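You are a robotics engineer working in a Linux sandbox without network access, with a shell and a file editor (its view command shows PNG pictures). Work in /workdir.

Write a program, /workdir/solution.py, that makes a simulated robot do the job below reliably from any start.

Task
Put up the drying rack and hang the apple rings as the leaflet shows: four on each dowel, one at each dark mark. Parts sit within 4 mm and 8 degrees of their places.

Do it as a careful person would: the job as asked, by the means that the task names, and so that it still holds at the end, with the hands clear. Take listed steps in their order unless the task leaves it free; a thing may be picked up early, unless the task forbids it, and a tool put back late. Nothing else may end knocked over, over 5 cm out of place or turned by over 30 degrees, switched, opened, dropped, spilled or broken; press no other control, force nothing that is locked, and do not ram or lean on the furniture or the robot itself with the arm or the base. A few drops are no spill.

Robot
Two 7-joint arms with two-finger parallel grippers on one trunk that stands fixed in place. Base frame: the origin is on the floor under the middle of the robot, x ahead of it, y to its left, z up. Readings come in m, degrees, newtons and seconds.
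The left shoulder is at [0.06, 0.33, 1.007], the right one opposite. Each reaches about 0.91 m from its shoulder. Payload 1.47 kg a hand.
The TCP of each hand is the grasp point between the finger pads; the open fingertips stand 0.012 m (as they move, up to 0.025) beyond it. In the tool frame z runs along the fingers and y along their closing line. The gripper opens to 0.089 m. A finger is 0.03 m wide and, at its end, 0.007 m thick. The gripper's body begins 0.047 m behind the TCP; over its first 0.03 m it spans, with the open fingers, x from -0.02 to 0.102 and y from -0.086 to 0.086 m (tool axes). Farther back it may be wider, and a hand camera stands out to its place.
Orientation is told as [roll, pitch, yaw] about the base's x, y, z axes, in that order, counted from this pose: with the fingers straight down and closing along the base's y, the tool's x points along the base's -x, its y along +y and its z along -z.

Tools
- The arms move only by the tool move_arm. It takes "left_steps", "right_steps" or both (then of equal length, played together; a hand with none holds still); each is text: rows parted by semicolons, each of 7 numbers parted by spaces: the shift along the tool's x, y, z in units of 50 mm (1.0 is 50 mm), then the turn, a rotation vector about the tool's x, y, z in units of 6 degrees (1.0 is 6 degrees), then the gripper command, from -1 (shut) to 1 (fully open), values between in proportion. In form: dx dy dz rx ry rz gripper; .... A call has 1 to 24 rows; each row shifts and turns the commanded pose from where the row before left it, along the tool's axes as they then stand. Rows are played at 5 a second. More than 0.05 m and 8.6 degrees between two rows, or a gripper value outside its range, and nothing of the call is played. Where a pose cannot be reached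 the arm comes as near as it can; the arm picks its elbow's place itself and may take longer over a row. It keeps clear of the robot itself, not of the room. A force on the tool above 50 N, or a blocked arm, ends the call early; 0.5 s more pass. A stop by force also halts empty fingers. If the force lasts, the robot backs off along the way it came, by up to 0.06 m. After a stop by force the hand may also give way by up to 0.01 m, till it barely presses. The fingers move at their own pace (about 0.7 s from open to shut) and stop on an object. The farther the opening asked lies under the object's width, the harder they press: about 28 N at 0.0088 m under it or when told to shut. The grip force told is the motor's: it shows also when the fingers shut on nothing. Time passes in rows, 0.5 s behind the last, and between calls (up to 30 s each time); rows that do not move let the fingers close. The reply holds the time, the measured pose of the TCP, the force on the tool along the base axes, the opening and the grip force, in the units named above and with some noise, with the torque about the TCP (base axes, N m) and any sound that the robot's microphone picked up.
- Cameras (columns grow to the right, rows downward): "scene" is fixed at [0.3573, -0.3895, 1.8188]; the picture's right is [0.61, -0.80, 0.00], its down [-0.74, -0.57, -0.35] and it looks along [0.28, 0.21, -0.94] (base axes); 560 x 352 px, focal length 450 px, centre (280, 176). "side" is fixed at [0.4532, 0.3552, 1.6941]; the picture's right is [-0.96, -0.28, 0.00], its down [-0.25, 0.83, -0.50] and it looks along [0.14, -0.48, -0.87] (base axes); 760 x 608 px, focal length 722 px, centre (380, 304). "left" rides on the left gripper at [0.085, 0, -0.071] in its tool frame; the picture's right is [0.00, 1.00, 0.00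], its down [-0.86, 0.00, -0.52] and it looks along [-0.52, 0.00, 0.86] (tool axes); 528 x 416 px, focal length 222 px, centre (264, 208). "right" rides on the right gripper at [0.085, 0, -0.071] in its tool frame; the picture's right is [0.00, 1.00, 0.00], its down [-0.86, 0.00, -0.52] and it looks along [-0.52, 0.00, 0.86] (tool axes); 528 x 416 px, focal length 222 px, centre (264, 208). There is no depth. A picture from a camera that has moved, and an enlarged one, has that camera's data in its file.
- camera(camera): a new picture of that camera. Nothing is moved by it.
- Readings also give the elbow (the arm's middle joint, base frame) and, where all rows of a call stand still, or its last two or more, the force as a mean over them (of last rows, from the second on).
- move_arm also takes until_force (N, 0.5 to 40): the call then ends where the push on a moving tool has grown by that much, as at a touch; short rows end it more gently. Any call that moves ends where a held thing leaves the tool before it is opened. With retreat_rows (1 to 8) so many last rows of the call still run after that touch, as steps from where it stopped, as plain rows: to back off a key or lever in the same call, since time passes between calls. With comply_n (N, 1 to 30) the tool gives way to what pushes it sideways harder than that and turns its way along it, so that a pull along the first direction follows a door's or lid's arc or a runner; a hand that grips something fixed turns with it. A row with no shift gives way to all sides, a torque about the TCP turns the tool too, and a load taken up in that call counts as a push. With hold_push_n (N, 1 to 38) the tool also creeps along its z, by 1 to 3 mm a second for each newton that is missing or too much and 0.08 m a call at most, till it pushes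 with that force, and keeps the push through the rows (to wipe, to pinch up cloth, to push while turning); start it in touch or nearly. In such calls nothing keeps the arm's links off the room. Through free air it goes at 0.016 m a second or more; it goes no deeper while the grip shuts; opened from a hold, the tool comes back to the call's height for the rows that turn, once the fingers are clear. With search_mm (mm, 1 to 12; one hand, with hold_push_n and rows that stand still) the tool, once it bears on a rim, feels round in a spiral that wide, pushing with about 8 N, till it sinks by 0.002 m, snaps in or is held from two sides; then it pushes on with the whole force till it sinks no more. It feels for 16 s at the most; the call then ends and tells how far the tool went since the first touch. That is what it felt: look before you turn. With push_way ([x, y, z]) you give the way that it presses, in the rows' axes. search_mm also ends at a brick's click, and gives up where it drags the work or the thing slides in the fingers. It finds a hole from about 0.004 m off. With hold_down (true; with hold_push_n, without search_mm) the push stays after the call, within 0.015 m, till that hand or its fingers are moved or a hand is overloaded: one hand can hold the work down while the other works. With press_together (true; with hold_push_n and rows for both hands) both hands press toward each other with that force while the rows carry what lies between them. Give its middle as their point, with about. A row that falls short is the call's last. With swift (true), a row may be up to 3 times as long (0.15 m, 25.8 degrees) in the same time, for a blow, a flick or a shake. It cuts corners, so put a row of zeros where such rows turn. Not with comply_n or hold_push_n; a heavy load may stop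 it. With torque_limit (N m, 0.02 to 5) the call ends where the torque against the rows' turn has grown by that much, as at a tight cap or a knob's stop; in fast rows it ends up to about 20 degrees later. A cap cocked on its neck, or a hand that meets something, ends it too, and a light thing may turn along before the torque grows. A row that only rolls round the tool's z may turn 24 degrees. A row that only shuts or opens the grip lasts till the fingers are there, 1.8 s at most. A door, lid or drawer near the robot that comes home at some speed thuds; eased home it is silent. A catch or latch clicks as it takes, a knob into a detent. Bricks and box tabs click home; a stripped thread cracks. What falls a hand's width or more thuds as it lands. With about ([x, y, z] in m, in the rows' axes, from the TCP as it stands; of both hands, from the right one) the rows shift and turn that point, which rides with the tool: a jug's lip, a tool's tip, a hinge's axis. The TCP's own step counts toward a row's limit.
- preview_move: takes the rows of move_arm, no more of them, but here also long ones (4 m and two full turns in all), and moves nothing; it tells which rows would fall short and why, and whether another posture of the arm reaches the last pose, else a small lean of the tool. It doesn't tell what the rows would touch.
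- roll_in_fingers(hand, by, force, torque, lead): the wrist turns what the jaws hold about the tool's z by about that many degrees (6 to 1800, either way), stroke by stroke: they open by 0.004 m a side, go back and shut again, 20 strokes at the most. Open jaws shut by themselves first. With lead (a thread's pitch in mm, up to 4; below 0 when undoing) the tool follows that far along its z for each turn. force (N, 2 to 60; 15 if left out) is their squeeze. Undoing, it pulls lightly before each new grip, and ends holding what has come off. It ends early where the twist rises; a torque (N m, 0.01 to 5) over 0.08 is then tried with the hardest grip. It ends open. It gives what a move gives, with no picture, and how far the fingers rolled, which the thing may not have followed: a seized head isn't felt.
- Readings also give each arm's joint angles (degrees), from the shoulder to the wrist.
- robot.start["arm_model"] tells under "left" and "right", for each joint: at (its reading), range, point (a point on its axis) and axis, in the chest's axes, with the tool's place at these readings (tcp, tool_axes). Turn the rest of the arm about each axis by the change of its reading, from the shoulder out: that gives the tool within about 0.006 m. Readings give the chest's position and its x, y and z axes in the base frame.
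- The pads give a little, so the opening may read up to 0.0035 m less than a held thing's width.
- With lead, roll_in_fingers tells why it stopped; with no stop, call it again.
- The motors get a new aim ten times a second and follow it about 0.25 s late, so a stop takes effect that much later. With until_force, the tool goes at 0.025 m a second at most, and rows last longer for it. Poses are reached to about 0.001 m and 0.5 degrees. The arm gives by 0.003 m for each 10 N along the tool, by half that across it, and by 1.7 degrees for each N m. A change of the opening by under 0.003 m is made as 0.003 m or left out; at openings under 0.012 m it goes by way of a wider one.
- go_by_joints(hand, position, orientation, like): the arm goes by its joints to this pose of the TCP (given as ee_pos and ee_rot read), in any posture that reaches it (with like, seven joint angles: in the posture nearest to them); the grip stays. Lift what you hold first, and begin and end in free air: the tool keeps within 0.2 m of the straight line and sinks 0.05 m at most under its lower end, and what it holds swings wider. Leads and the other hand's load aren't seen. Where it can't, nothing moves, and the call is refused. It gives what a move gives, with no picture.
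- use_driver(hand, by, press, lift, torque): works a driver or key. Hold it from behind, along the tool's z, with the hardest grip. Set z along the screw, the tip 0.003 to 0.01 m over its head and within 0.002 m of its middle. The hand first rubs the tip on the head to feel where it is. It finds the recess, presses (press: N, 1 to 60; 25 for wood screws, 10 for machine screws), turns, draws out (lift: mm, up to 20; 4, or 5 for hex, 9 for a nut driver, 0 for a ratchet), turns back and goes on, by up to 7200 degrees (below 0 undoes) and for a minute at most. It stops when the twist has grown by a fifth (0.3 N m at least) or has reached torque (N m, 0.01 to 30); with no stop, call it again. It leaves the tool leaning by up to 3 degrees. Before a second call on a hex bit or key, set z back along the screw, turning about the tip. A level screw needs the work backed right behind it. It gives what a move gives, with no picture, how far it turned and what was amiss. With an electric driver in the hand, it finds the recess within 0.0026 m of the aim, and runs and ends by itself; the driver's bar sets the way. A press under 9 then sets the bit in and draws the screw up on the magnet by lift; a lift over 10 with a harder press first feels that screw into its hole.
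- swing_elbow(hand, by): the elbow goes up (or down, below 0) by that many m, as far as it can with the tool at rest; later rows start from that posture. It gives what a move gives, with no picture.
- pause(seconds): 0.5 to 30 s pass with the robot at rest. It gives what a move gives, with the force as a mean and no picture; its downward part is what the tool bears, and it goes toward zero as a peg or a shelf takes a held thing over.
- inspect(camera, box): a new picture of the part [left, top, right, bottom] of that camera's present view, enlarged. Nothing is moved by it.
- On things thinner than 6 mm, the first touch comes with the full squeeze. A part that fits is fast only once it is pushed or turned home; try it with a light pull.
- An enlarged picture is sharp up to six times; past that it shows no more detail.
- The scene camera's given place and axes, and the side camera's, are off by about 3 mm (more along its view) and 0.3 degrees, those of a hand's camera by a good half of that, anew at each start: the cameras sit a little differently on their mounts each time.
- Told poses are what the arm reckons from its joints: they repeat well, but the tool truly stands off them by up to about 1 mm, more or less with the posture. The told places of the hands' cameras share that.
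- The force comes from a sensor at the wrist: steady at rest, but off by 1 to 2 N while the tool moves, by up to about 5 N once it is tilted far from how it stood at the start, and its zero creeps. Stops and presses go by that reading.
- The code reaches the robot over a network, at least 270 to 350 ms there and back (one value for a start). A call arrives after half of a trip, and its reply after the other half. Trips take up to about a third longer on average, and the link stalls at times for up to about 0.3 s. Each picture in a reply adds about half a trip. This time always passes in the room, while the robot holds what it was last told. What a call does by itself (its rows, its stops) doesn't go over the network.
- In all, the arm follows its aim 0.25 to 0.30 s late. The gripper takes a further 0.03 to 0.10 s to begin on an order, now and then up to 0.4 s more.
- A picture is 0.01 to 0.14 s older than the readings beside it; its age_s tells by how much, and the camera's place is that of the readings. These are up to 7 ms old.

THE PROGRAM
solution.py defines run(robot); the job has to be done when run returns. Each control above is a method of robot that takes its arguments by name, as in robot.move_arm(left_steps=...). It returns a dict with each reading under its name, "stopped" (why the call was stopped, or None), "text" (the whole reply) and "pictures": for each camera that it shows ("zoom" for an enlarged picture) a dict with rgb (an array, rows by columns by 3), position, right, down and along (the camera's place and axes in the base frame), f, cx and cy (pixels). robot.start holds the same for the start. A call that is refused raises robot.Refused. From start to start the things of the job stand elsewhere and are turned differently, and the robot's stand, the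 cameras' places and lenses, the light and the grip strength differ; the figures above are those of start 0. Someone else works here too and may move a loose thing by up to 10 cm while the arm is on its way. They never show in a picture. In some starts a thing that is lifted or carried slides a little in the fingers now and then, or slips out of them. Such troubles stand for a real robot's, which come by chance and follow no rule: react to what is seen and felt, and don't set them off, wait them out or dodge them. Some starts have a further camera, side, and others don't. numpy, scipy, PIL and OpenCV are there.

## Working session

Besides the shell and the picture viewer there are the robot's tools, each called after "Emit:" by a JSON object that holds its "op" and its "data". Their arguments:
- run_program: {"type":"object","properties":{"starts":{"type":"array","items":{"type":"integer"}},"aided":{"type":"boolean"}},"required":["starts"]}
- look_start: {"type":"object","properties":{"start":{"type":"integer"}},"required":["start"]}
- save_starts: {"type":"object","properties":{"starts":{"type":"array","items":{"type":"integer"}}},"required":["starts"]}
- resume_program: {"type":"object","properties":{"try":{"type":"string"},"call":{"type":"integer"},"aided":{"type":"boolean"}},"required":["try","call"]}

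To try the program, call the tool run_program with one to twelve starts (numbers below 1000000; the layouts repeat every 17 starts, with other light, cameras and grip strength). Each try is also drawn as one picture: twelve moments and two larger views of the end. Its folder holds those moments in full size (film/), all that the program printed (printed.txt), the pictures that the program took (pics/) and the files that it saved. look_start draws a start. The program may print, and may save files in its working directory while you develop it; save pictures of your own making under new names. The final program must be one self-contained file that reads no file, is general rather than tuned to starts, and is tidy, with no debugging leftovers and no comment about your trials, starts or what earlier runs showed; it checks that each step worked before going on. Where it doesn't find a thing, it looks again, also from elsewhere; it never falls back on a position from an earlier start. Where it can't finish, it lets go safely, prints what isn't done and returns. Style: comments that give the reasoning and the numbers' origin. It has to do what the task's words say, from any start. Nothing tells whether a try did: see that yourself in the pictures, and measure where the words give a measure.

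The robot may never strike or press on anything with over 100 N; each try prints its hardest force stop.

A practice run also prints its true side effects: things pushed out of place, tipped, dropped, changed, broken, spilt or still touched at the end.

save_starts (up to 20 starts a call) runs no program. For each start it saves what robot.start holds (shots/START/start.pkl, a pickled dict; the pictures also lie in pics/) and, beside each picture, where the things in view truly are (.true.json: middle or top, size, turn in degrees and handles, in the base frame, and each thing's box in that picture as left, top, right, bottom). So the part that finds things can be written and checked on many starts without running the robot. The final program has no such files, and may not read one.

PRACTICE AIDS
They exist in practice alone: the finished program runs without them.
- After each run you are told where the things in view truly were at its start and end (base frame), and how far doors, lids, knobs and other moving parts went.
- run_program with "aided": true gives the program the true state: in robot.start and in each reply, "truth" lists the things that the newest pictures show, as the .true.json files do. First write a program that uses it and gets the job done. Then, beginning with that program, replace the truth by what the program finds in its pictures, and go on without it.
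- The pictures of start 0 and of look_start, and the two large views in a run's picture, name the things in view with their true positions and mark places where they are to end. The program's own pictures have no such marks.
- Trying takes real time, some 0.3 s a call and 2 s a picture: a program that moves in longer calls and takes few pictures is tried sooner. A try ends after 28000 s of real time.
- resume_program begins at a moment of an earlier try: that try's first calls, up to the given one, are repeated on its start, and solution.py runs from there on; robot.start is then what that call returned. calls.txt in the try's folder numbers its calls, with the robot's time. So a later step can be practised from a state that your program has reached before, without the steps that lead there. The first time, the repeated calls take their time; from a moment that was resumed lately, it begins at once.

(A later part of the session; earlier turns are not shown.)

```bash
cd /workdir && ls && wc -l src/*.py && cat build.sh mockall.sh
```

```text
__pycache__
build.sh
dev.py
exp.py
fits.py
kin.py
lg.sh
lib0.py
mock.py
mockall.sh
ov.py
ov.txt
pics
runs
shots
solution.py
src
start0
t1.py
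t2.py
t3.py
t4.py
t5.py
t6.py
t7.py
t8.py
tools.py
  116 src/a_base.py
  214 src/b_parts.py
  115 src/c_fit.py
    0 src/d_find.py
   34 src/e_world.py
  404 src/f_hand.py
  420 src/g_job.py
  132 src/z_dev.py
 1435 total
#!/bin/bash
cd /workdir
if [ "$1" = final ]; then cat src/[a-y]_*.py > solution.py; else cat src/[a-z]_*.py > solution.py; fi
python -m py_compile solution.py && wc -l solution.py
#!/bin/bash
cd /workdir; (python mock.py 0 1 2 3 4 5 6 7 8 > pics/m_a.txt 2>&1 & python mock.py 9 10 11 12 13 14 15 16 > pics/m_b.txt 2>&1; wait); cat pics/m_a.txt pics/m_b.txt | cut -c1-200 | grep -v "^  " | grep .
```

```bash
cd /workdir && cat src/a_base.py src/b_parts.py
```

```text
"""Put up the apple-ring drying rack: four posts, then the far and the near dowel with four rings each.

The rings cannot pass the posts, so a dowel is threaded in the air, as the leaflet draws it: one
hand holds it by an end, the other slides the rings to the marks, and it is then laid in the forks.
Everything is found with the hand cameras, by fitting the parts' known outlines to the pictures.
Lengths are in m, angles in degrees, places in the base frame unless said otherwise.
"""
import itertools

import cv2
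import numpy as np
from scipy.spatial.transform import Rotation

X, Y, Z = np.eye(3)

# Sizes of the kit, measured in enlarged pictures of the hand cameras.
TABLE = 0.75
MAT_THICK = 0.006
BASE_HALF = np.array([0.072, 0.130, 0.010])
SOCKET_X, SOCKET_Y, SOCKET_HALF, SOCKET_DEEP = 0.038, 0.105, 0.0095, 0.015
POST_HALF = np.array([0.009, 0.009, 0.0435])
SLOT_HALF, SLOT_MOUTH, SLOT_DEEP = 0.0047, 0.0067, 0.011
DOWEL_HALF, DOWEL_R, DOWEL_TAPER = 0.128, 0.004, 0.003
MARKS, MARK_HALF = (-0.063, -0.021, 0.021, 0.063), 0.002
RING_R, FLESH_R, HOLE_R, RING_HALF = 0.0288, 0.0279, 0.0099, 0.0045


class Trouble(Exception):
    """A step did not work; the job looks around and takes it up again."""


# ---------------------------------------------------------------- poses

def norm(v):
    return np.linalg.norm(v, axis=-1)


def unit(v):
    v = np.asarray(v, float)
    return v / norm(v)[..., None]


def turn(axis, degrees):
    """Rotation matrix about a unit axis."""
    x, y, z = axis
    K = np.array([[0, -z, y], [z, 0, -x], [-y, x, 0]])
    a = np.radians(degrees)
    return np.eye(3) + np.sin(a) * K + (1 - np.cos(a)) * K @ K


def turn_of(R):
    """Rotation vector of a matrix, in degrees."""
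    return np.degrees(Rotation.from_matrix(R).as_rotvec())


def turn_by(vector):
    return Rotation.from_rotvec(np.radians(vector)).as_matrix()


def frame(z, x):
    """Axes with the given z, and x as near to the given one as can be."""
    z = unit(z)
    x = unit(x - z * (x @ z))
    return np.column_stack([x, np.cross(z, x), z])


def heading_of(v):
    return np.degrees(np.arctan2(v[1], v[0]))


def angle_between(a, b):
    return np.degrees(np.arccos(np.clip(unit(a) @ unit(b), -1, 1)))


def leaning(heading, tilt):
    """Tool axes with the fingers tilted from straight down toward a heading, the camera on top."""
    return turn(Z, heading) @ turn(Y, -tilt) @ np.diag([1.0, -1.0, -1.0])


class Pose:
    """A place p and axes R (as columns)."""

    def __init__(self, p, R=np.eye(3)):
        self.p, self.R = np.array(p, float), R

    def __mul__(self, other):
        return Pose(self.at(other.p), self.R @ other.R)

    def at(self, local):
        return self.p + np.asarray(local) @ self.R.T

    def local(self, points):
        return (points - self.p) @ self.R

    def inverse(self):
        return Pose(-self.p @ self.R, self.R.T)

    def shifted(self, by):
        return Pose(self.p + by, self.R)

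    def turned(self, R, about):
        return Pose(about + R @ (self.p - about), R @ self.R)

    def toward(self, other, share):
        return Pose(self.p + share * (other.p - self.p), self.R @ turn_by(share * turn_of(self.R.T @ other.R)))

    def gap_to(self, other):
        """Distance and angle to another pose."""
        return norm(other.p - self.p), norm(turn_of(self.R.T @ other.R))


def placing(local, R, place):
    """The pose with axes R whose point `local` lies at `place`."""
    return Pose(place - R @ np.asarray(local), R)


# ---------------------------------------------------------------- shapes

class Block:
    """A box, or a disc about its z, for clearances and for what hides what."""

    def __init__(self, pose, half, disc=False):
        self.pose, self.half, self.disc = pose, np.array(half, float), disc

    def moved(self, pose):
        return Block(pose * self.pose, self.half, self.disc)

    def distance(self, points):
        q = np.abs(self.pose.local(points))
        if self.disc:
            q = np.stack([norm(q[..., :2]), q[..., 2]], -1) - self.half[1:]
        else:
            q = q - self.half
        return norm(np.maximum(q, 0)) + np.minimum(q.max(-1), 0)

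    def hides(self, eye, points, margin):
        start = self.pose.local(eye)
        way = self.pose.local(points) - start
        way[np.abs(way) < 1e-9] = 1e-9
        a, b = (-self.half - margin - start) / way, (self.half + margin - start) / way
        enter, leave = np.minimum(a, b).max(1), np.maximum(a, b).min(1)
        hit = (enter < leave) & (enter < 1) & (leave > 0)
        if self.disc:
            ends = [start[:2] + t[:, None] * way[:, :2] for t in (enter, (enter + leave) / 2, leave)]
            hit &= norm(np.array(ends)).min(0) < self.half[0] + margin
        return hit

    def skin(self, spacing):
        """Points spread over the surface."""
        if self.disc:
            rim = circle(self.half[0], 0, 32)[0]
            return self.pose.at(np.vstack([rim + self.half[2] * Z, rim - self.half[2] * Z]))
        ticks = [np.linspace(-1, 1, int(np.ceil(2 * h / spacing)) + 1) for h in self.half]
        grid = np.stack(np.meshgrid(*ticks), -1).reshape(-1, 3)
        return self.pose.at(grid[np.abs(grid).max(1) == 1] * self.half)


def span(x, y, z):
    """The block between the given bounds."""
    bounds = np.array([x, y, z], float)
    return Block(Pose(bounds.mean(1)), np.abs(bounds[:, 1] - bounds[:, 0]) / 2)


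def line(a, b, spacing):
    """Points along a straight edge, clear of its corners, with its direction at each."""
    a, b = np.array(a, float), np.array(b, float)
    count = max(1, int(round(norm(b - a) / spacing)))
    return a + np.outer((np.arange(count) + 0.5) / count, b - a), np.tile(unit(b - a), (count, 1))


def circle(radius, z, count):
    a = 2 * np.pi * np.arange(count) / count
    out = np.column_stack([np.cos(a), np.sin(a), 0 * a])
    return radius * out + z * Z, np.cross(Z, out)


def joined(edges):
    return np.vstack([e[0] for e in edges]), np.vstack([e[1] for e in edges])


def only(edge, keep):
    return edge[0][keep], edge[1][keep]


class Part:
    """A thing of the kit. `edges(eye)` gives the edges seen from there, all in its own frame."""
    disc = False

    def __init__(self, pose):
        self.pose = pose
        self.fitted = False       # has its place in the rack

    def block(self):
        return Block(self.pose, self.half, self.disc)


class Base(Part):
    """x points away from the robot, y to the left along the dowels."""
    half = BASE_HALF

    def edges(self, eye):
        def square(centre, hx, hy, spacing):
            corners = [centre + [sx * hx, sy * hy, 0] for sx, sy in ((1, 1), (-1, 1), (-1, -1), (1, -1))]
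            return [line(corners[i - 1], corners[i], spacing) for i in range(4)]
        hx, hy, hz = self.half
        found = square(hz * Z, hx, hy, 0.005)
        for sx, sy in itertools.product((-1, 1), repeat=2):
            found += square(np.array([sx * SOCKET_X, sy * SOCKET_Y, hz]), SOCKET_HALF, SOCKET_HALF, 0.003)
        for edge, out, reach in zip(square(-hz * Z, hx, hy, 0.01), (X, Y, -X, -Y), (hx, hy, hx, hy)):
            if eye @ out > reach:
                found.append(edge)
        return joined(found)

    def seat(self, row, side):
        """Where a post belongs; row is 1 for far and -1 for near, side is 1 for left."""
        return self.pose * Pose([row * SOCKET_X, side * SOCKET_Y, self.half[2] - SOCKET_DEEP + POST_HALF[2]])

    def bed(self, row):
        """Where a dowel belongs."""
        height = self.half[2] - SOCKET_DEEP + 2 * POST_HALF[2] - SLOT_DEEP + DOWEL_R
        return self.pose * Pose([row * SOCKET_X, 0, height])


class Post(Part):
    """z points to the fork, y along its slot."""
    half = POST_HALF

    def edges(self, eye):
        h, _, top = self.half
        floor, flare, foot = top - SLOT_DEEP, top - 0.004, -top + 0.0015       # the foot is chamfered
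        facing = {(axis, s): s * eye[axis] > h for axis in (0, 1) for s in (-1, 1)}
        found = []
        for sx, sy in itertools.product((-1, 1), repeat=2):
            if facing[0, sx] or facing[1, sy]:
                found.append(line([sx * h, sy * h, foot], [sx * h, sy * h, top], 0.004))
            if eye[2] > top or facing[1, sy]:
                found.append(line([sx * SLOT_HALF, sy * h, flare], [sx * SLOT_MOUTH, sy * h, top], 0.002))
            if facing[1, sy] or eye[2] > top:
                found.append(line([sx * SLOT_HALF, sy * h, floor], [sx * SLOT_HALF, sy * h, flare], 0.003))
        for s in (-1, 1):
            if eye[2] > top or facing[0, s]:
                found.append(line([s * h, -h, top], [s * h, h, top], 0.002))
            if eye[2] > top and s * eye[0] > SLOT_HALF:
                found.append(line([s * SLOT_HALF, -h, flare], [s * SLOT_HALF, h, flare], 0.002))
            if facing[1, s] or eye[2] > top:
                found.append(line([-SLOT_HALF, s * h, floor], [SLOT_HALF, s * h, floor], 0.002))
            if facing[0, s]:
                found.append(line([s * h, -h, foot], [s * h, h, foot], 0.002))
            if facing[1, s]:
                found.append(line([-h, s * h, foot], [h, s * h, foot], 0.002))
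        found = joined(found)
        solid = [span((-h, h), (-h, h), (foot, floor))]
        solid += [span((s * SLOT_MOUTH, s * h), (-h, h), (floor, top)) for s in (-1, 1)]
        return only(found, ~np.any([b.hides(eye, found[0], -0.0002) for b in solid], 0))


class Dowel(Part):
    """y runs along it."""
    half = np.array([DOWEL_R, DOWEL_HALF, DOWEL_R])

    def edges(self, eye):
        front = unit(eye * [1, 0, 1])
        across = np.cross(Y, front)
        end = DOWEL_HALF - DOWEL_TAPER
        found = [line(s * DOWEL_R * across - end * Y, s * DOWEL_R * across + end * Y, 0.004) for s in (-1, 1)]
        for y, a in itertools.product(np.add.outer(MARKS, (-MARK_HALF, MARK_HALF)).ravel(), (-0.7, -0.25, 0.25, 0.7)):
            out = np.cos(a) * front + np.sin(a) * across
            found.append(([y * Y + DOWEL_R * out], [np.cross(Y, out)]))
        for s, a in itertools.product((-1, 1), (-0.5, -0.17, 0.17, 0.5)):
            # The outline of an end is its near rim, or its far rim where the end face is seen.
            out = (-1 if s * eye[1] > DOWEL_HALF else 1) * np.cos(a) * front + np.sin(a) * across
            found.append(([s * DOWEL_HALF * Y + 0.0025 * out], [np.cross(Y, out)]))
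        return joined(found)


class Ring(Part):
    """z is its axis."""
    half = np.array([RING_R, RING_R, RING_HALF])
    disc = True

    def edges(self, eye):
        near = RING_HALF * np.sign(eye[2])
        found = []
        for z in (near, -near):
            rim = circle(RING_R, z, 60)
            peel_seen = np.sum(unit(eye - rim[0]) * unit(rim[0] * [1, 1, 0]), 1) > 0.1
            if z == near and abs(eye[2]) > 0.1 * norm(eye):
                found += [only(rim, ~peel_seen), circle(FLESH_R, z, 60), circle(HOLE_R, z, 30)]
            else:
                found.append(only(rim, peel_seen))
        return joined(found)


def fingertip(gap):
    """How far the tips stand beyond the TCP: 12 mm when open, and they swing on 55 mm links."""
    return np.sqrt(0.055 ** 2 - (gap / 2 - 0.0089) ** 2) - 0.030


class Fingertips(Part):
    """The two tips as the hand's own camera sees them, in tool axes."""

    def __init__(self, pose, gap):
        super().__init__(pose)
        self.gap = gap

    def edges(self, eye):
        tip, g = fingertip(self.gap), self.gap / 2
        found = []
        for s in (-1, 1):
            found += [line([0.015, s * (g + 0.0074), tip - 0.003], [0.015, s * (g + 0.0074), tip - 0.013], 0.001),
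                      line([0.0141, s * (g + 0.002), tip - 0.0009], [0.0141, s * (g + 0.0065), tip - 0.0009], 0.0005)]
        return joined(found)


def hand_blocks(gap):
    """The gripper in tool axes, from the stated sizes and from pictures of it."""
    tip, g = fingertip(gap), gap / 2
    blocks = []
    for s in (-1, 1):
        blocks += [span((-0.015, 0.015), (s * g, s * (g + 0.007)), (tip - 0.039, tip)),
                   span((-0.008, 0.008), (s * g, s * (g + 0.012)), (tip - 0.055, tip - 0.005)),
                   span((-0.014, 0.014), (s * g, s * (g + 0.024)), (tip - 0.060, tip - 0.036)),
                   span((-0.014, 0.014), (0, s * (0.052 + 0.38 * gap)), (-0.075, -0.038))]
    return blocks + [span((-0.025, 0.025), (-0.05, 0.05), (-0.11, -0.047)),      # body
                     span((-0.04, 0.04), (-0.05, 0.05), (-0.25, -0.11)),         # wrist
                     span((-0.058, 0), (-0.019, 0.019), (-0.125, -0.082)),       # connector
                     span((0.074, 0.112), (-0.015, 0.015), (-0.1, -0.062)),      # camera
                     span((0.03, 0.1), (-0.008, 0.008), (-0.16, -0.09))]         # its rod
```

```bash
cd /workdir && cat src/c_fit.py src/e_world.py
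```

```text
# ---------------------------------------------------------------- pictures and outline fits

def told_camera(raw):
    return Pose(raw['position'], frame(raw['along'], np.array(raw['right'])))


class Picture:
    """A picture with its camera, and the blocks that were in the way when it was taken."""

    def __init__(self, raw, camera, hands=()):
        self.rgb = cv2.GaussianBlur(raw['rgb'].astype(np.float32), (0, 0), 0.8)
        self.eye, self.axes = camera.p, camera.R.T
        self.f = raw['f']
        self.centre = np.array([raw['cx'], raw['cy']]) - 0.5
        self.size = np.array(self.rgb.shape[1::-1])
        self.hands = [b for b in hands if b.distance(self.eye) > 0.005]       # without the camera itself
        self.slopes = [cv2.Sobel(self.rgb, cv2.CV_32F, *d, scale=1 / 8) for d in ((1, 0), (0, 1))]

    def depth(self, points):
        return (points - self.eye) @ self.axes[2]

    def pixel(self, points):
        d = (points - self.eye) @ self.axes.T
        return self.centre + self.f * d[..., :2] / np.maximum(d[..., 2:], 1e-4)

    def shows(self, points, border=2):
        uv = self.pixel(points)
        return np.all((uv > border) & (uv < self.size - 1 - border), -1)

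    def sample(self, image, uv):
        uv = uv.astype(np.float32)
        return cv2.remap(image, uv[..., 0], uv[..., 1], cv2.INTER_LINEAR, borderMode=cv2.BORDER_REPLICATE)

    def outline(self, part, pose, others):
        """The part's visible edge points, and the normals of those edges in the picture."""
        points, ways = part.edges(pose.local(self.eye))
        points, ways = pose.at(points), ways @ pose.R.T
        along = self.pixel(points + 1e-4 * ways) - self.pixel(points)
        # An edge that points nearly at the camera is short in the picture: thin its points out.
        extent = norm(along) * np.maximum(self.depth(points), 1e-4) / (1e-4 * self.f)
        keep = self.shows(points) & (np.diff(np.floor(np.cumsum(np.minimum(2.5 * extent, 1))), prepend=0) > 0)
        for block in [*self.hands, *others]:
            keep &= ~block.hides(self.eye, points, 0.0005)
        return points[keep], unit(along[keep] @ [[0, 1], [-1, 0]])

    def edges_across(self, uv, normals, reach):
        """Offsets (pixels) and strengths (0 to 1) of the picture's edges along each normal."""
        steps = np.arange(-reach - 1, reach + 2)
        where = uv[:, None] + steps[:, None] * normals[:, None]
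        gx, gy = (self.sample(s, where) for s in self.slopes)
        nx, ny = normals.T[:, :, None, None]
        # Contrast relative to the brightness, so that a part in the hand's shadow counts the same.
        level = norm(self.sample(self.rgb, where)).mean(1, keepdims=True) + 50
        across = norm(gx * nx + gy * ny) / level
        lengthwise = norm(gy * nx - gx * ny) / level
        a, b, c = across[:, :-2], across[:, 1:-1], across[:, 2:]
        offsets = steps[1:-1] + np.clip(0.5 * (a - c) / np.minimum(a - 2 * b + c, -1e-9), -0.5, 0.5)
        clean = np.maximum(b - lengthwise[:, 1:-1], 0) ** 2
        return offsets, np.where((b > a) & (b >= c), clean / (clean + 0.025 ** 2), 0)


def fit(part, pictures, play, reach, others=(), start=None):
    """Move a part until its outline lies on the pictures' edges.

    `play` is how far it may be from its present pose: three lengths and three angles in its own
    axes, 0 where it cannot move. Edges are sought within `reach`. Each outline point is drawn to
    the edges near it, and "near" shrinks step by step, so clutter and shadows drop out.
    Returns the pose, the share of the outline that found an edge, and the number of points seen.
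    """
    play = np.r_[play[:3], np.radians(play[3:])]
    pose = start or part.pose
    support = count = 0
    for radius in (reach, reach / 2, reach / 4):
        rows = []
        for picture in pictures:
            points, normals = picture.outline(part, pose, others)
            if not len(points):
                continue
            uv, scale = picture.pixel(points), picture.depth(points) / picture.f
            # How far each point moves along its normal, in m, as the part shifts and turns.
            ray = (uv - picture.centre) / picture.f
            pull = np.column_stack([normals, -np.sum(normals * ray, 1)]) @ picture.axes @ pose.R
            slope = np.hstack([pull, np.cross(pose.local(points), pull)])
            window = int(np.clip(1.5 * radius / scale.min(), 3, 40))
            offsets, strengths = picture.edges_across(uv, normals, window)
            rows.append((slope * play, offsets * scale[:, None], strengths, scale[:, None]))
        count = sum(len(r[0]) for r in rows)
        if count < 8:
            return pose, 0, count
        drift = part.pose.inverse() * pose
        drift = np.r_[drift.p, np.radians(turn_of(drift.R))] / np.maximum(play, 1e-9) * (play > 0)
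        step = np.zeros(6)
        for blur in radius * 0.7 ** np.arange(1, 7):
            A, b, support = np.eye(6), -drift, 0
            for slope, offsets, strengths, scale in rows:
                miss = offsets - (slope @ step)[:, None]
                near = strengths * np.exp(-0.5 * (miss / np.maximum(blur, 0.8 * scale)) ** 2)
                # Neighbouring points share their errors: all of them together count as about 30
                # readings that are each good to 0.3 mm or half a pixel.
                weight = near / (near.sum(1, keepdims=True) + 0.15) * min(1, 30 / count)
                weight /= 0.0003 ** 2 + (0.5 * scale) ** 2
                A = A + (slope.T * weight.sum(1)) @ slope
                b = b + slope.T @ (weight * offsets).sum(1)
                support += (strengths * (np.abs(miss) < np.maximum(0.0005, scale))).max(1).sum() / count
            step = np.linalg.solve(A, b)
        step *= play
        pose = pose * Pose(step[:3], turn_by(np.degrees(step[3:])))
    return pose, support, count


def best_fit(part, pictures, play, reach, others, starts):
    """The best of the fits from several first guesses."""
    return max((fit(part, pictures, play, reach, others, s) for s in starts), key=lambda found: found[1])


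# ---------------------------------------------------------------- what is where

class World:
    """The parts of the kit, and everything else that the hands must keep clear of."""

    def __init__(self):
        self.base = None
        self.posts, self.dowels, self.rings = [], [], []
        self.mats = []              # blocks that fingertips may come very near to
        self.clutter = []           # blocks round low things that are no parts, such as the dowel rest
        self.tall = None            # map of the distance to walls and to the leaflet

    def parts(self):
        return [p for p in (self.base, *self.posts, *self.dowels, *self.rings) if p]

    def distance_to_tall(self, points):
        if self.tall is None:
            return np.ones(len(points))
        cells = np.clip(np.rint((points[:, :2] - GRID_FROM) / CELL).astype(int), 0, np.array(self.tall.shape) - 1)
        return self.tall[cells[:, 0], cells[:, 1]]

    def measure(self, part, pictures, play, reach=0.004, needed=0.6):
        """Refine a part's pose from pictures; False if they do not show it there."""
        others = [p.block() for p in self.parts() if p is not part]
        pose, support, count = fit(part, pictures, play, reach, others)
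        if support < needed:
            return False
        part.pose = pose
        return True


CELL, GRID_FROM, GRID_CELLS = 0.002, np.array([0.3, -0.8]), (400, 750)
```

```bash
cd /workdir && cat src/f_hand.py
```

```text
# ---------------------------------------------------------------- arms and hands

class Arm:
    """The kinematics of one arm. The controller takes the least joint motion that follows the
    tool, and so does `solve`, so a move can be tried out here before it is made."""
    ELBOW_UP = np.array([[0, 10, 0, 120, 0, bend, 0.0] for bend in (25, -35)])     # wrist bent either way
    THICK = 0.085                   # the links are up to 75 mm thick from their axes

    def __init__(self, start, name):
        model = start['arm_model'][name]
        chest = Pose(start['chest position'], np.array(start['chest axes']).T)
        self.at = np.array(model['at'])
        self.axes = unit(np.array(model['axis']) @ chest.R.T)
        self.points = chest.at(model['point'])
        x, _, z = np.array(model['tool_axes'])
        self.tool = chest * Pose(model['tcp'], frame(z, x))
        self.low, self.high = np.array(model['range']).T + [[8], [-8]]
        self.low[3] = 27            # the elbow is stretched at 23

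    def forward(self, q):
        """The tool's pose, and each joint's place and axis."""
        link, points, axes = Pose(np.zeros(3)), [], []
        for axis, point, angle in zip(self.axes, self.points, q - self.at):
            points.append(link.at(point))
            axes.append(link.R @ axis)
            R = turn(axis, angle)
            link = link * Pose(point - R @ point, R)
        return link * self.tool, np.array(points), np.array(axes)

    def strain(self, q):
        """How far each joint is into the margin at its ends."""
        return np.maximum(0, np.maximum(self.low - q, q - self.high))

    def solve(self, pose, q, upright=False):
        """Joints near q for a pose, or None; `upright` also turns the elbow up."""
        low, high = np.minimum(self.low, q - 0.5), np.maximum(self.high, q + 0.5)     # it may start in the margin
        for i in range(40):
            tool, points, axes = self.forward(q)
            # 0.3 m weighs turns against shifts.
            miss = np.r_[pose.p - tool.p, 0.3 * np.radians(turn_of(pose.R @ tool.R.T))]
            settling = upright and i < 25
            if norm(miss) < 3e-4 and not settling:
                return q
            J = np.vstack([np.cross(axes, tool.p - points).T, 0.3 * axes.T])
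            inverse = J.T @ np.linalg.inv(J @ J.T + (1e-5 + 0.1 * miss @ miss) * np.eye(6))
            step = np.degrees(inverse @ miss)
            if settling:
                wish = -q * [0, 0, 0.5, 0, 0.1, 0, 0]
                step += wish - inverse @ J @ wish
            q = np.clip(q + step * min(1, 20 / np.abs(step).max()), low, high)
        return None


def path_through(stops, length, angle):
    """Poses along the straight lines from stop to stop (the first left out), at most so far apart."""
    poses = []
    for a, b in zip(stops, stops[1:]):
        distance, turned = a.gap_to(b)
        count = int(max(1, np.ceil(distance / length), np.ceil(turned / angle)))
        poses += [a.toward(b, (i + 1) / count) for i in range(count)]
    return poses


class Hand:
    WIDEST = 0.0888
    CRUISE = 0.875                              # the hung rings reach up to 0.858
    DOWNWARD = 31                               # the tool's tilt at which the camera looks straight down

    def __init__(self, robot, world, name, readings):
        self.robot, self.world, self.name, self.readings = robot, world, name, readings
        self.side = 1 if name == 'left' else -1
        self.arm = Arm(robot.start, name)
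        self.other = None
        self.asked = self.WIDEST
        self.load = {}                          # part -> its pose in tool axes; the gripped one first
        self.mount = self.pose.inverse() * told_camera(robot.start['pictures'][name])
        self.skins = {}

    # -- readings

    def read(self, key):
        return self.readings[f'{self.name}_{key}']

    @property
    def pose(self):
        told = Rotation.from_euler('xyz', self.read('ee_rot'), degrees=True).as_matrix()
        return Pose(self.read('ee_pos'), told @ np.diag([-1.0, 1.0, -1.0]))

    @property
    def joints(self):
        return np.array(self.read('joint angles'))

    @property
    def gap(self):
        return self.read('finger_gap')

    @property
    def held(self):
        return next(iter(self.load), None)

    def note(self, reply):
        self.readings.update(reply)
        for hand in (self, self.other):
            for part, grip in hand.load.items():
                part.pose = hand.pose * grip
        return reply

    def carry(self, part):
        """From now on the part rides with the tool, as it lies at present."""
        self.load[part] = self.pose.inverse() * part.pose

    def holds_something(self):
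        """Fingers that stopped short of what was asked, and press, have something between them."""
        return self.gap > self.asked + (0.004 if self.asked == 0 else 0.0003) and self.read('grasp_force') > 0.5

    def blocks(self):
        return [b.moved(self.pose) for b in hand_blocks(self.gap)]

    # -- pictures

    def picture(self, raw, reply):
        self.note(reply)
        return Picture(raw, self.pose * self.mount, self.blocks() + self.other.blocks())

    def look(self, points=None):
        """A picture; with points, one enlarged as far as it still shows them all."""
        if points is None:
            reply = self.robot.camera(camera=self.name)
            return self.picture(reply['pictures'][self.name], reply)
        lens = self.robot.start['pictures'][self.name]
        size = np.array(lens['rgb'].shape[1::-1])
        seen = (self.pose * self.mount).local(points)
        uv = np.clip([lens['cx'], lens['cy']] + lens['f'] * seen[:, :2] / np.maximum(seen[:, 2:], 0.01), 0, size)
        half = size * np.clip(((np.ptp(uv, axis=0) + 30) / size).max(), 0.2, 1) / 2
        middle = np.clip((uv.min(0) + uv.max(0)) / 2, half, size - half)
        reply = self.robot.inspect(camera=self.name, box=[int(round(v)) for v in (*(middle - half), *(middle + half))])
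        return self.picture(reply['pictures']['zoom'], reply)

    def look_at(self, *parts):
        return self.look(np.vstack([p.block().skin(0.05) for p in parts]))

    def measure_load(self, part, pictures, play, reach=0.004):
        if not self.world.measure(part, pictures, play, reach):
            return False
        self.carry(part)
        return True

    def calibrate(self):
        """Find how the camera really sits on its mount, from where it sees the fingertips."""
        self.open(0.058)
        picture = self.look(self.pose.at([[0.015, s * 0.036, 0.02] for s in (-1, 1)]))
        tips = Fingertips(self.pose, self.gap)
        picture.hands = []
        starts = [tips.pose.shifted(np.array([a, 0, b]) @ picture.axes)
                  for a in (-0.003, -0.0015, 0, 0.0015, 0.003) for b in (-0.003, 0, 0.003)]
        pose, support, _ = best_fit(tips, [picture], [0.003, 0.003, 0.003, 0, 0, 0], 0.003, (), starts)
        if support > 0.8:
            self.mount = self.mount.shifted(-tips.pose.local(pose.p))
        return support > 0.8

    # -- planning

    def skin(self, gap, load):
        key = round(gap, 3)
        if key not in self.skins:
            self.skins[key] = np.vstack([b.skin(0.005 if b.pose.p[2] > -0.03 else 0.012) for b in hand_blocks(key)])
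        return np.vstack([self.skins[key], *(Block(grip, p.half, p.disc).skin(0.008) for p, grip in load.items())])

    def room(self, poses, gap=None, ignore=(), load=None):
        """For each pose, how far hand and load stay from things (30 mm at most), and above table and mats."""
        load = self.load if load is None else load
        skin = self.skin(self.gap if gap is None else gap, load)
        world = self.world
        things = [p.block() for p in world.parts() if p not in load and p not in ignore]
        things += world.clutter + self.other.blocks()
        rooms, heights = [], []
        for pose in poses:
            points = pose.at(skin)
            low, high = points.min(0) - 0.03, points.max(0) + 0.03

            def nearest(blocks):
                for block in blocks:
                    size = np.abs(block.pose.R) @ block.half
                    if np.all(block.pose.p + size > low) and np.all(block.pose.p - size < high):
                        yield block.distance(points).min()
            rooms.append(min([0.03, world.distance_to_tall(points).min(), *nearest(things)]))
            heights.append(min([points[:, 2].min() - TABLE, *nearest(world.mats)]))
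        return np.array(rooms), np.array(heights)

    def arm_room(self, q):
        """How far the axes of elbow, forearm and wrist stay from walls and table."""
        points = self.arm.forward(q)[1]
        points = np.array([points[3], (points[3] + points[4]) / 2, points[4], points[6]])
        return min(self.world.distance_to_tall(points).min(), points[:, 2].min() - TABLE)

    def follow(self, stops, q):
        """The joints after straight moves from stop to stop, or None if the arm cannot make them."""
        needed, allowed = min(Arm.THICK, self.arm_room(q) - 0.002), self.arm.strain(q) + 1
        for pose in path_through(stops, 0.04, 10):
            q = self.arm.solve(pose, q)
            if q is None or self.arm_room(q) < needed or np.any(self.arm.strain(q) > allowed):
                return None
        return q

    def postures(self, *stops):
        """Elbow-up joints for the first pose from which the arm can go on through the others,
        those that stay farthest from the joints' ends first."""
        found = []
        for seed in Arm.ELBOW_UP:
            q = self.arm.solve(stops[0], seed, upright=True)
            if q is not None and self.arm_room(q) > Arm.THICK:
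                end = self.follow(stops, q)
                if end is not None:
                    found.append((np.abs([q, end])[:, ::2].max(), len(found), q))
        return [q for _, _, q in sorted(found)]

    def is_free(self, poses, needed):
        for start in range(3):      # every third pose first, so that a blocked way is soon dropped
            rooms, heights = self.room(poses[start::3])
            if np.any(rooms < needed) or np.any(heights < 0.003):
                return False
        return True

    def way_up(self, pose, more):
        """Stops from a pose to where hand and load pass over the finished rack, and that much more.
        From the far end of the table, where the arm is stretched, the way leans toward the robot."""
        lowest = pose.at(self.skin(self.gap, self.load))[:, 2].min()
        rise = max(0, self.CRUISE - lowest) + more
        top = pose.shifted(rise * Z - np.clip(pose.p[0] - 0.8, 0, 0.1) * X)
        return [pose, pose.shifted(min(rise, 0.02) * Z), top] if pose.p[0] > 0.8 else [pose, top]

    def low_way(self, goal, then):
        """Stops of a free way to the goal on straight lines: direct, else level and round what
        stands between, else as little higher as need be. It never bends toward the table's edge."""
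        here = self.pose
        needed = min(0.008, self.room([here, goal])[0].min() - 0.001)
        aside = unit(np.cross(Z, goal.p - here.p + 1e-6 * X))

        def ways():
            yield [here, goal]
            for height in max(here.p[2], goal.p[2]) + np.array([0, 0.015, 0.04, 0.07, 0.1, 0.15]):
                up, over = (p.shifted((height - p.p[2]) * Z) for p in (here, goal))
                yield [here, up, over, goal]
                for by, sign, share in itertools.product((0.025, 0.05, 0.09), (1, -1), (0.5, 0.15, 0.85)):
                    bend = up.toward(over, share).shifted(sign * by * aside)
                    if bend.p[0] >= min(here.p[0], goal.p[0]):
                        yield [here, up, bend, over, goal]
        for way in ways():
            if self.is_free(path_through(way, 0.012, 5), needed) and self.follow([*way, *then], self.joints) is not None:
                return way[1:]
        return None

    def joint_way(self, goal, then):
        """A free way up, across by the joints and down: the stops up, the joints, the stops down."""
        here = self.pose
        needed = min(0.012, self.room([here, goal])[0].min() - 0.001)
        for more in (0, 0.03, 0.06, 0.1, 0.15):
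            up, down = self.way_up(here, more), self.way_up(goal, more)[::-1]
            start = self.follow(up, self.joints)
            if start is None or not self.is_free(path_through(up, 0.015, 5) + path_through(down, 0.015, 5), needed):
                continue
            for end in self.postures(*down, *then):
                joints = np.linspace(start, end, 3 + int(np.abs(end - start).max() / 3))
                rooms, heights = self.room([self.arm.forward(q)[0] for q in joints])
                if (rooms.min() >= min(0.02, rooms[0] - 0.002, rooms[-1] - 0.002)
                        and heights.min() + TABLE > self.CRUISE - 0.012
                        and min(self.arm_room(q) for q in joints) > min(Arm.THICK, self.arm_room(start) - 0.002)):
                    return up, end, down
        return None

    def choose(self, options, gap, ignore=(), load=None, least=0.0015):
        """The best of some ways to do a thing, or None. An option is (cost, poses, ...): the hand
        is to pass through the poses; each millimetre of room up to 12 makes up for a cost of 1."""
        ranked = []
        for option in options:
            rooms, heights = self.room([option[1][0], *path_through(option[1], 0.02, 10)], gap, ignore, load)
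            if rooms.min() > least and heights.min() > 0.0004:
                ranked.append((option[0] - 1000 * min(rooms.min(), 0.012), len(ranked), option))
        return next((option for _, _, option in sorted(ranked) if self.postures(*option[1])), None)

    # -- moving

    @property
    def home(self):
        return Pose([0.55, self.side * 0.32 - 0.06, 1.03], leaning(0, 35))

    def play(self, rows, **options):
        grip = 2 * self.asked / self.WIDEST - 1
        text = '; '.join(' '.join(f'{v:.5f}' for v in (*row, grip)) for row in rows)
        return self.note(self.robot.move_arm(**{f'{self.name}_steps': text}, **options))

    def open(self, gap):
        """Set the opening, and wait for the fingers (0.7 s for the whole way, 5 rows a second)."""
        rows = 2 + int(abs(self.gap - gap) / 0.02)
        self.asked = gap
        self.play([np.zeros(6)] * rows)

    def move(self, *stops, pace=0.04, guard=None):
        """Go straight from stop to stop, `pace` per row at most, starting and ending each gently.
        With a guard (N), returns False where the tool met that force on the way."""
        rows, last = [], self.pose
        for start, stop in zip((last, *stops), stops):
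            distance, turned = start.gap_to(stop)
            if stop is not stops[-1] and distance < 0.001 and turned < 0.5:
                continue
            count = int(np.ceil(max(distance / pace, turned / min(8, 250 * pace), 0.1) * (1 if guard else np.pi / 2)))
            for i in range(1, count + 1):
                pose = start.toward(stop, i / count if guard else (1 - np.cos(np.pi * i / count)) / 2)
                rows.append((np.r_[last.local(pose.p) / 0.05, turn_of(last.R.T @ pose.R) / 6], stop))
                last = pose
        for i in range(0, len(rows), 24):
            reply = self.play([r[0] for r in rows[i:i + 24]], **({'until_force': guard} if guard else {}))
            if guard and 'as much as was asked' in (reply['stopped'] or ''):
                return False
            self.check(reply)
        if self.pose.gap_to(stops[-1])[0] > 0.006:
            raise Trouble(f'the {self.name} arm fell short')
        return True

    def check(self, reply):
        if self.load and not self.holds_something():
            raise Slipped(self)
        if reply['stopped']:
            raise Trouble(f'the {self.name} arm was stopped: {reply["stopped"]}')

    def settle(self, goal, within=0.0005):
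        """Joint friction leaves the tool up to 2 mm off; nudge it until the readings agree."""
        for _ in range(4):
            distance, turned = self.pose.gap_to(goal)
            if distance < within and turned < 600 * within:
                return
            self.move(goal, pace=0.01)

    def travel(self, goal, then=(), pace=0.04):
        """Go to a pose through free air, in a posture from which the poses `then` can be reached.

        A load is carried low, so that it would not fall far. The empty hand makes long ways over
        the top and by the joints, which puts the elbow up again: on straight lines the posture
        creeps toward the joints' ends.
        """
        distance, turned = self.pose.gap_to(goal)
        direct = self.load or (distance < 0.13 and turned < 25)
        way = self.low_way(goal, then) if direct else None
        if not way and (self.swing(goal, then) or (not self.load and self.swing(self.home, ()) and self.swing(goal, then))):
            return
        way = way or self.low_way(goal, then)
        if not way:
            raise Trouble(f'the {self.name} hand has no free way')
        self.move(*way, pace=pace)

    def swing(self, goal, then):
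        way = self.joint_way(goal, then) if len(self.load) < 2 else None        # hung rings must stay level
        if not way:
            return False
        up, joints, (over, *down) = way
        if self.pose.gap_to(up[-1])[0] > 0.003:
            self.move(*up[1:], pace=0.03)
        told = Rotation.from_matrix(over.R @ np.diag([-1.0, 1.0, -1.0])).as_euler('xyz', degrees=True)
        try:
            reply = self.robot.go_by_joints(hand=self.name, position=over.p.tolist(), orientation=told.tolist(),
                                            like=joints.tolist())
        except self.robot.Refused:
            return False
        self.check(self.note(reply))
        if over.gap_to(goal)[0] > 0.001:
            self.move(*down, pace=0.03)
        return True

    def raise_elbow(self):
        """From a low posture the elbow would swing out sideways, where a wall may be."""
        if abs(self.read('elbow')[1]) > 0.43:
            self.note(self.robot.swing_elbow(hand=self.name, by=0.2))

    def go_home(self):
        self.travel(self.home)

    def make_way(self):
        """Leave the middle of the table to the other hand."""
        if self.side * (self.pose.p[1] - self.world.base.pose.p[1]) < 0.2 or self.pose.p[2] < 0.97:
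            self.go_home()

    def grasp(self, part, width, asked=0.0):
        """Close on a part; False if the fingers did not stop at its width."""
        self.open(asked)
        if not self.holds_something():
            self.play([np.zeros(6)] * 2)        # the gripper is at times 0.4 s late
        if self.holds_something() and abs(self.gap - width) < 0.003:
            self.carry(part)
            return True
        return False

    def release(self, gap):
        self.load = {}
        self.open(gap)
        if self.gap < gap - 0.003:
            self.play([np.zeros(6)] * 3)


class Slipped(Trouble):
    def __init__(self, hand):
        super().__init__(f'the {hand.name} hand lost what it held')
        self.hand = hand
```

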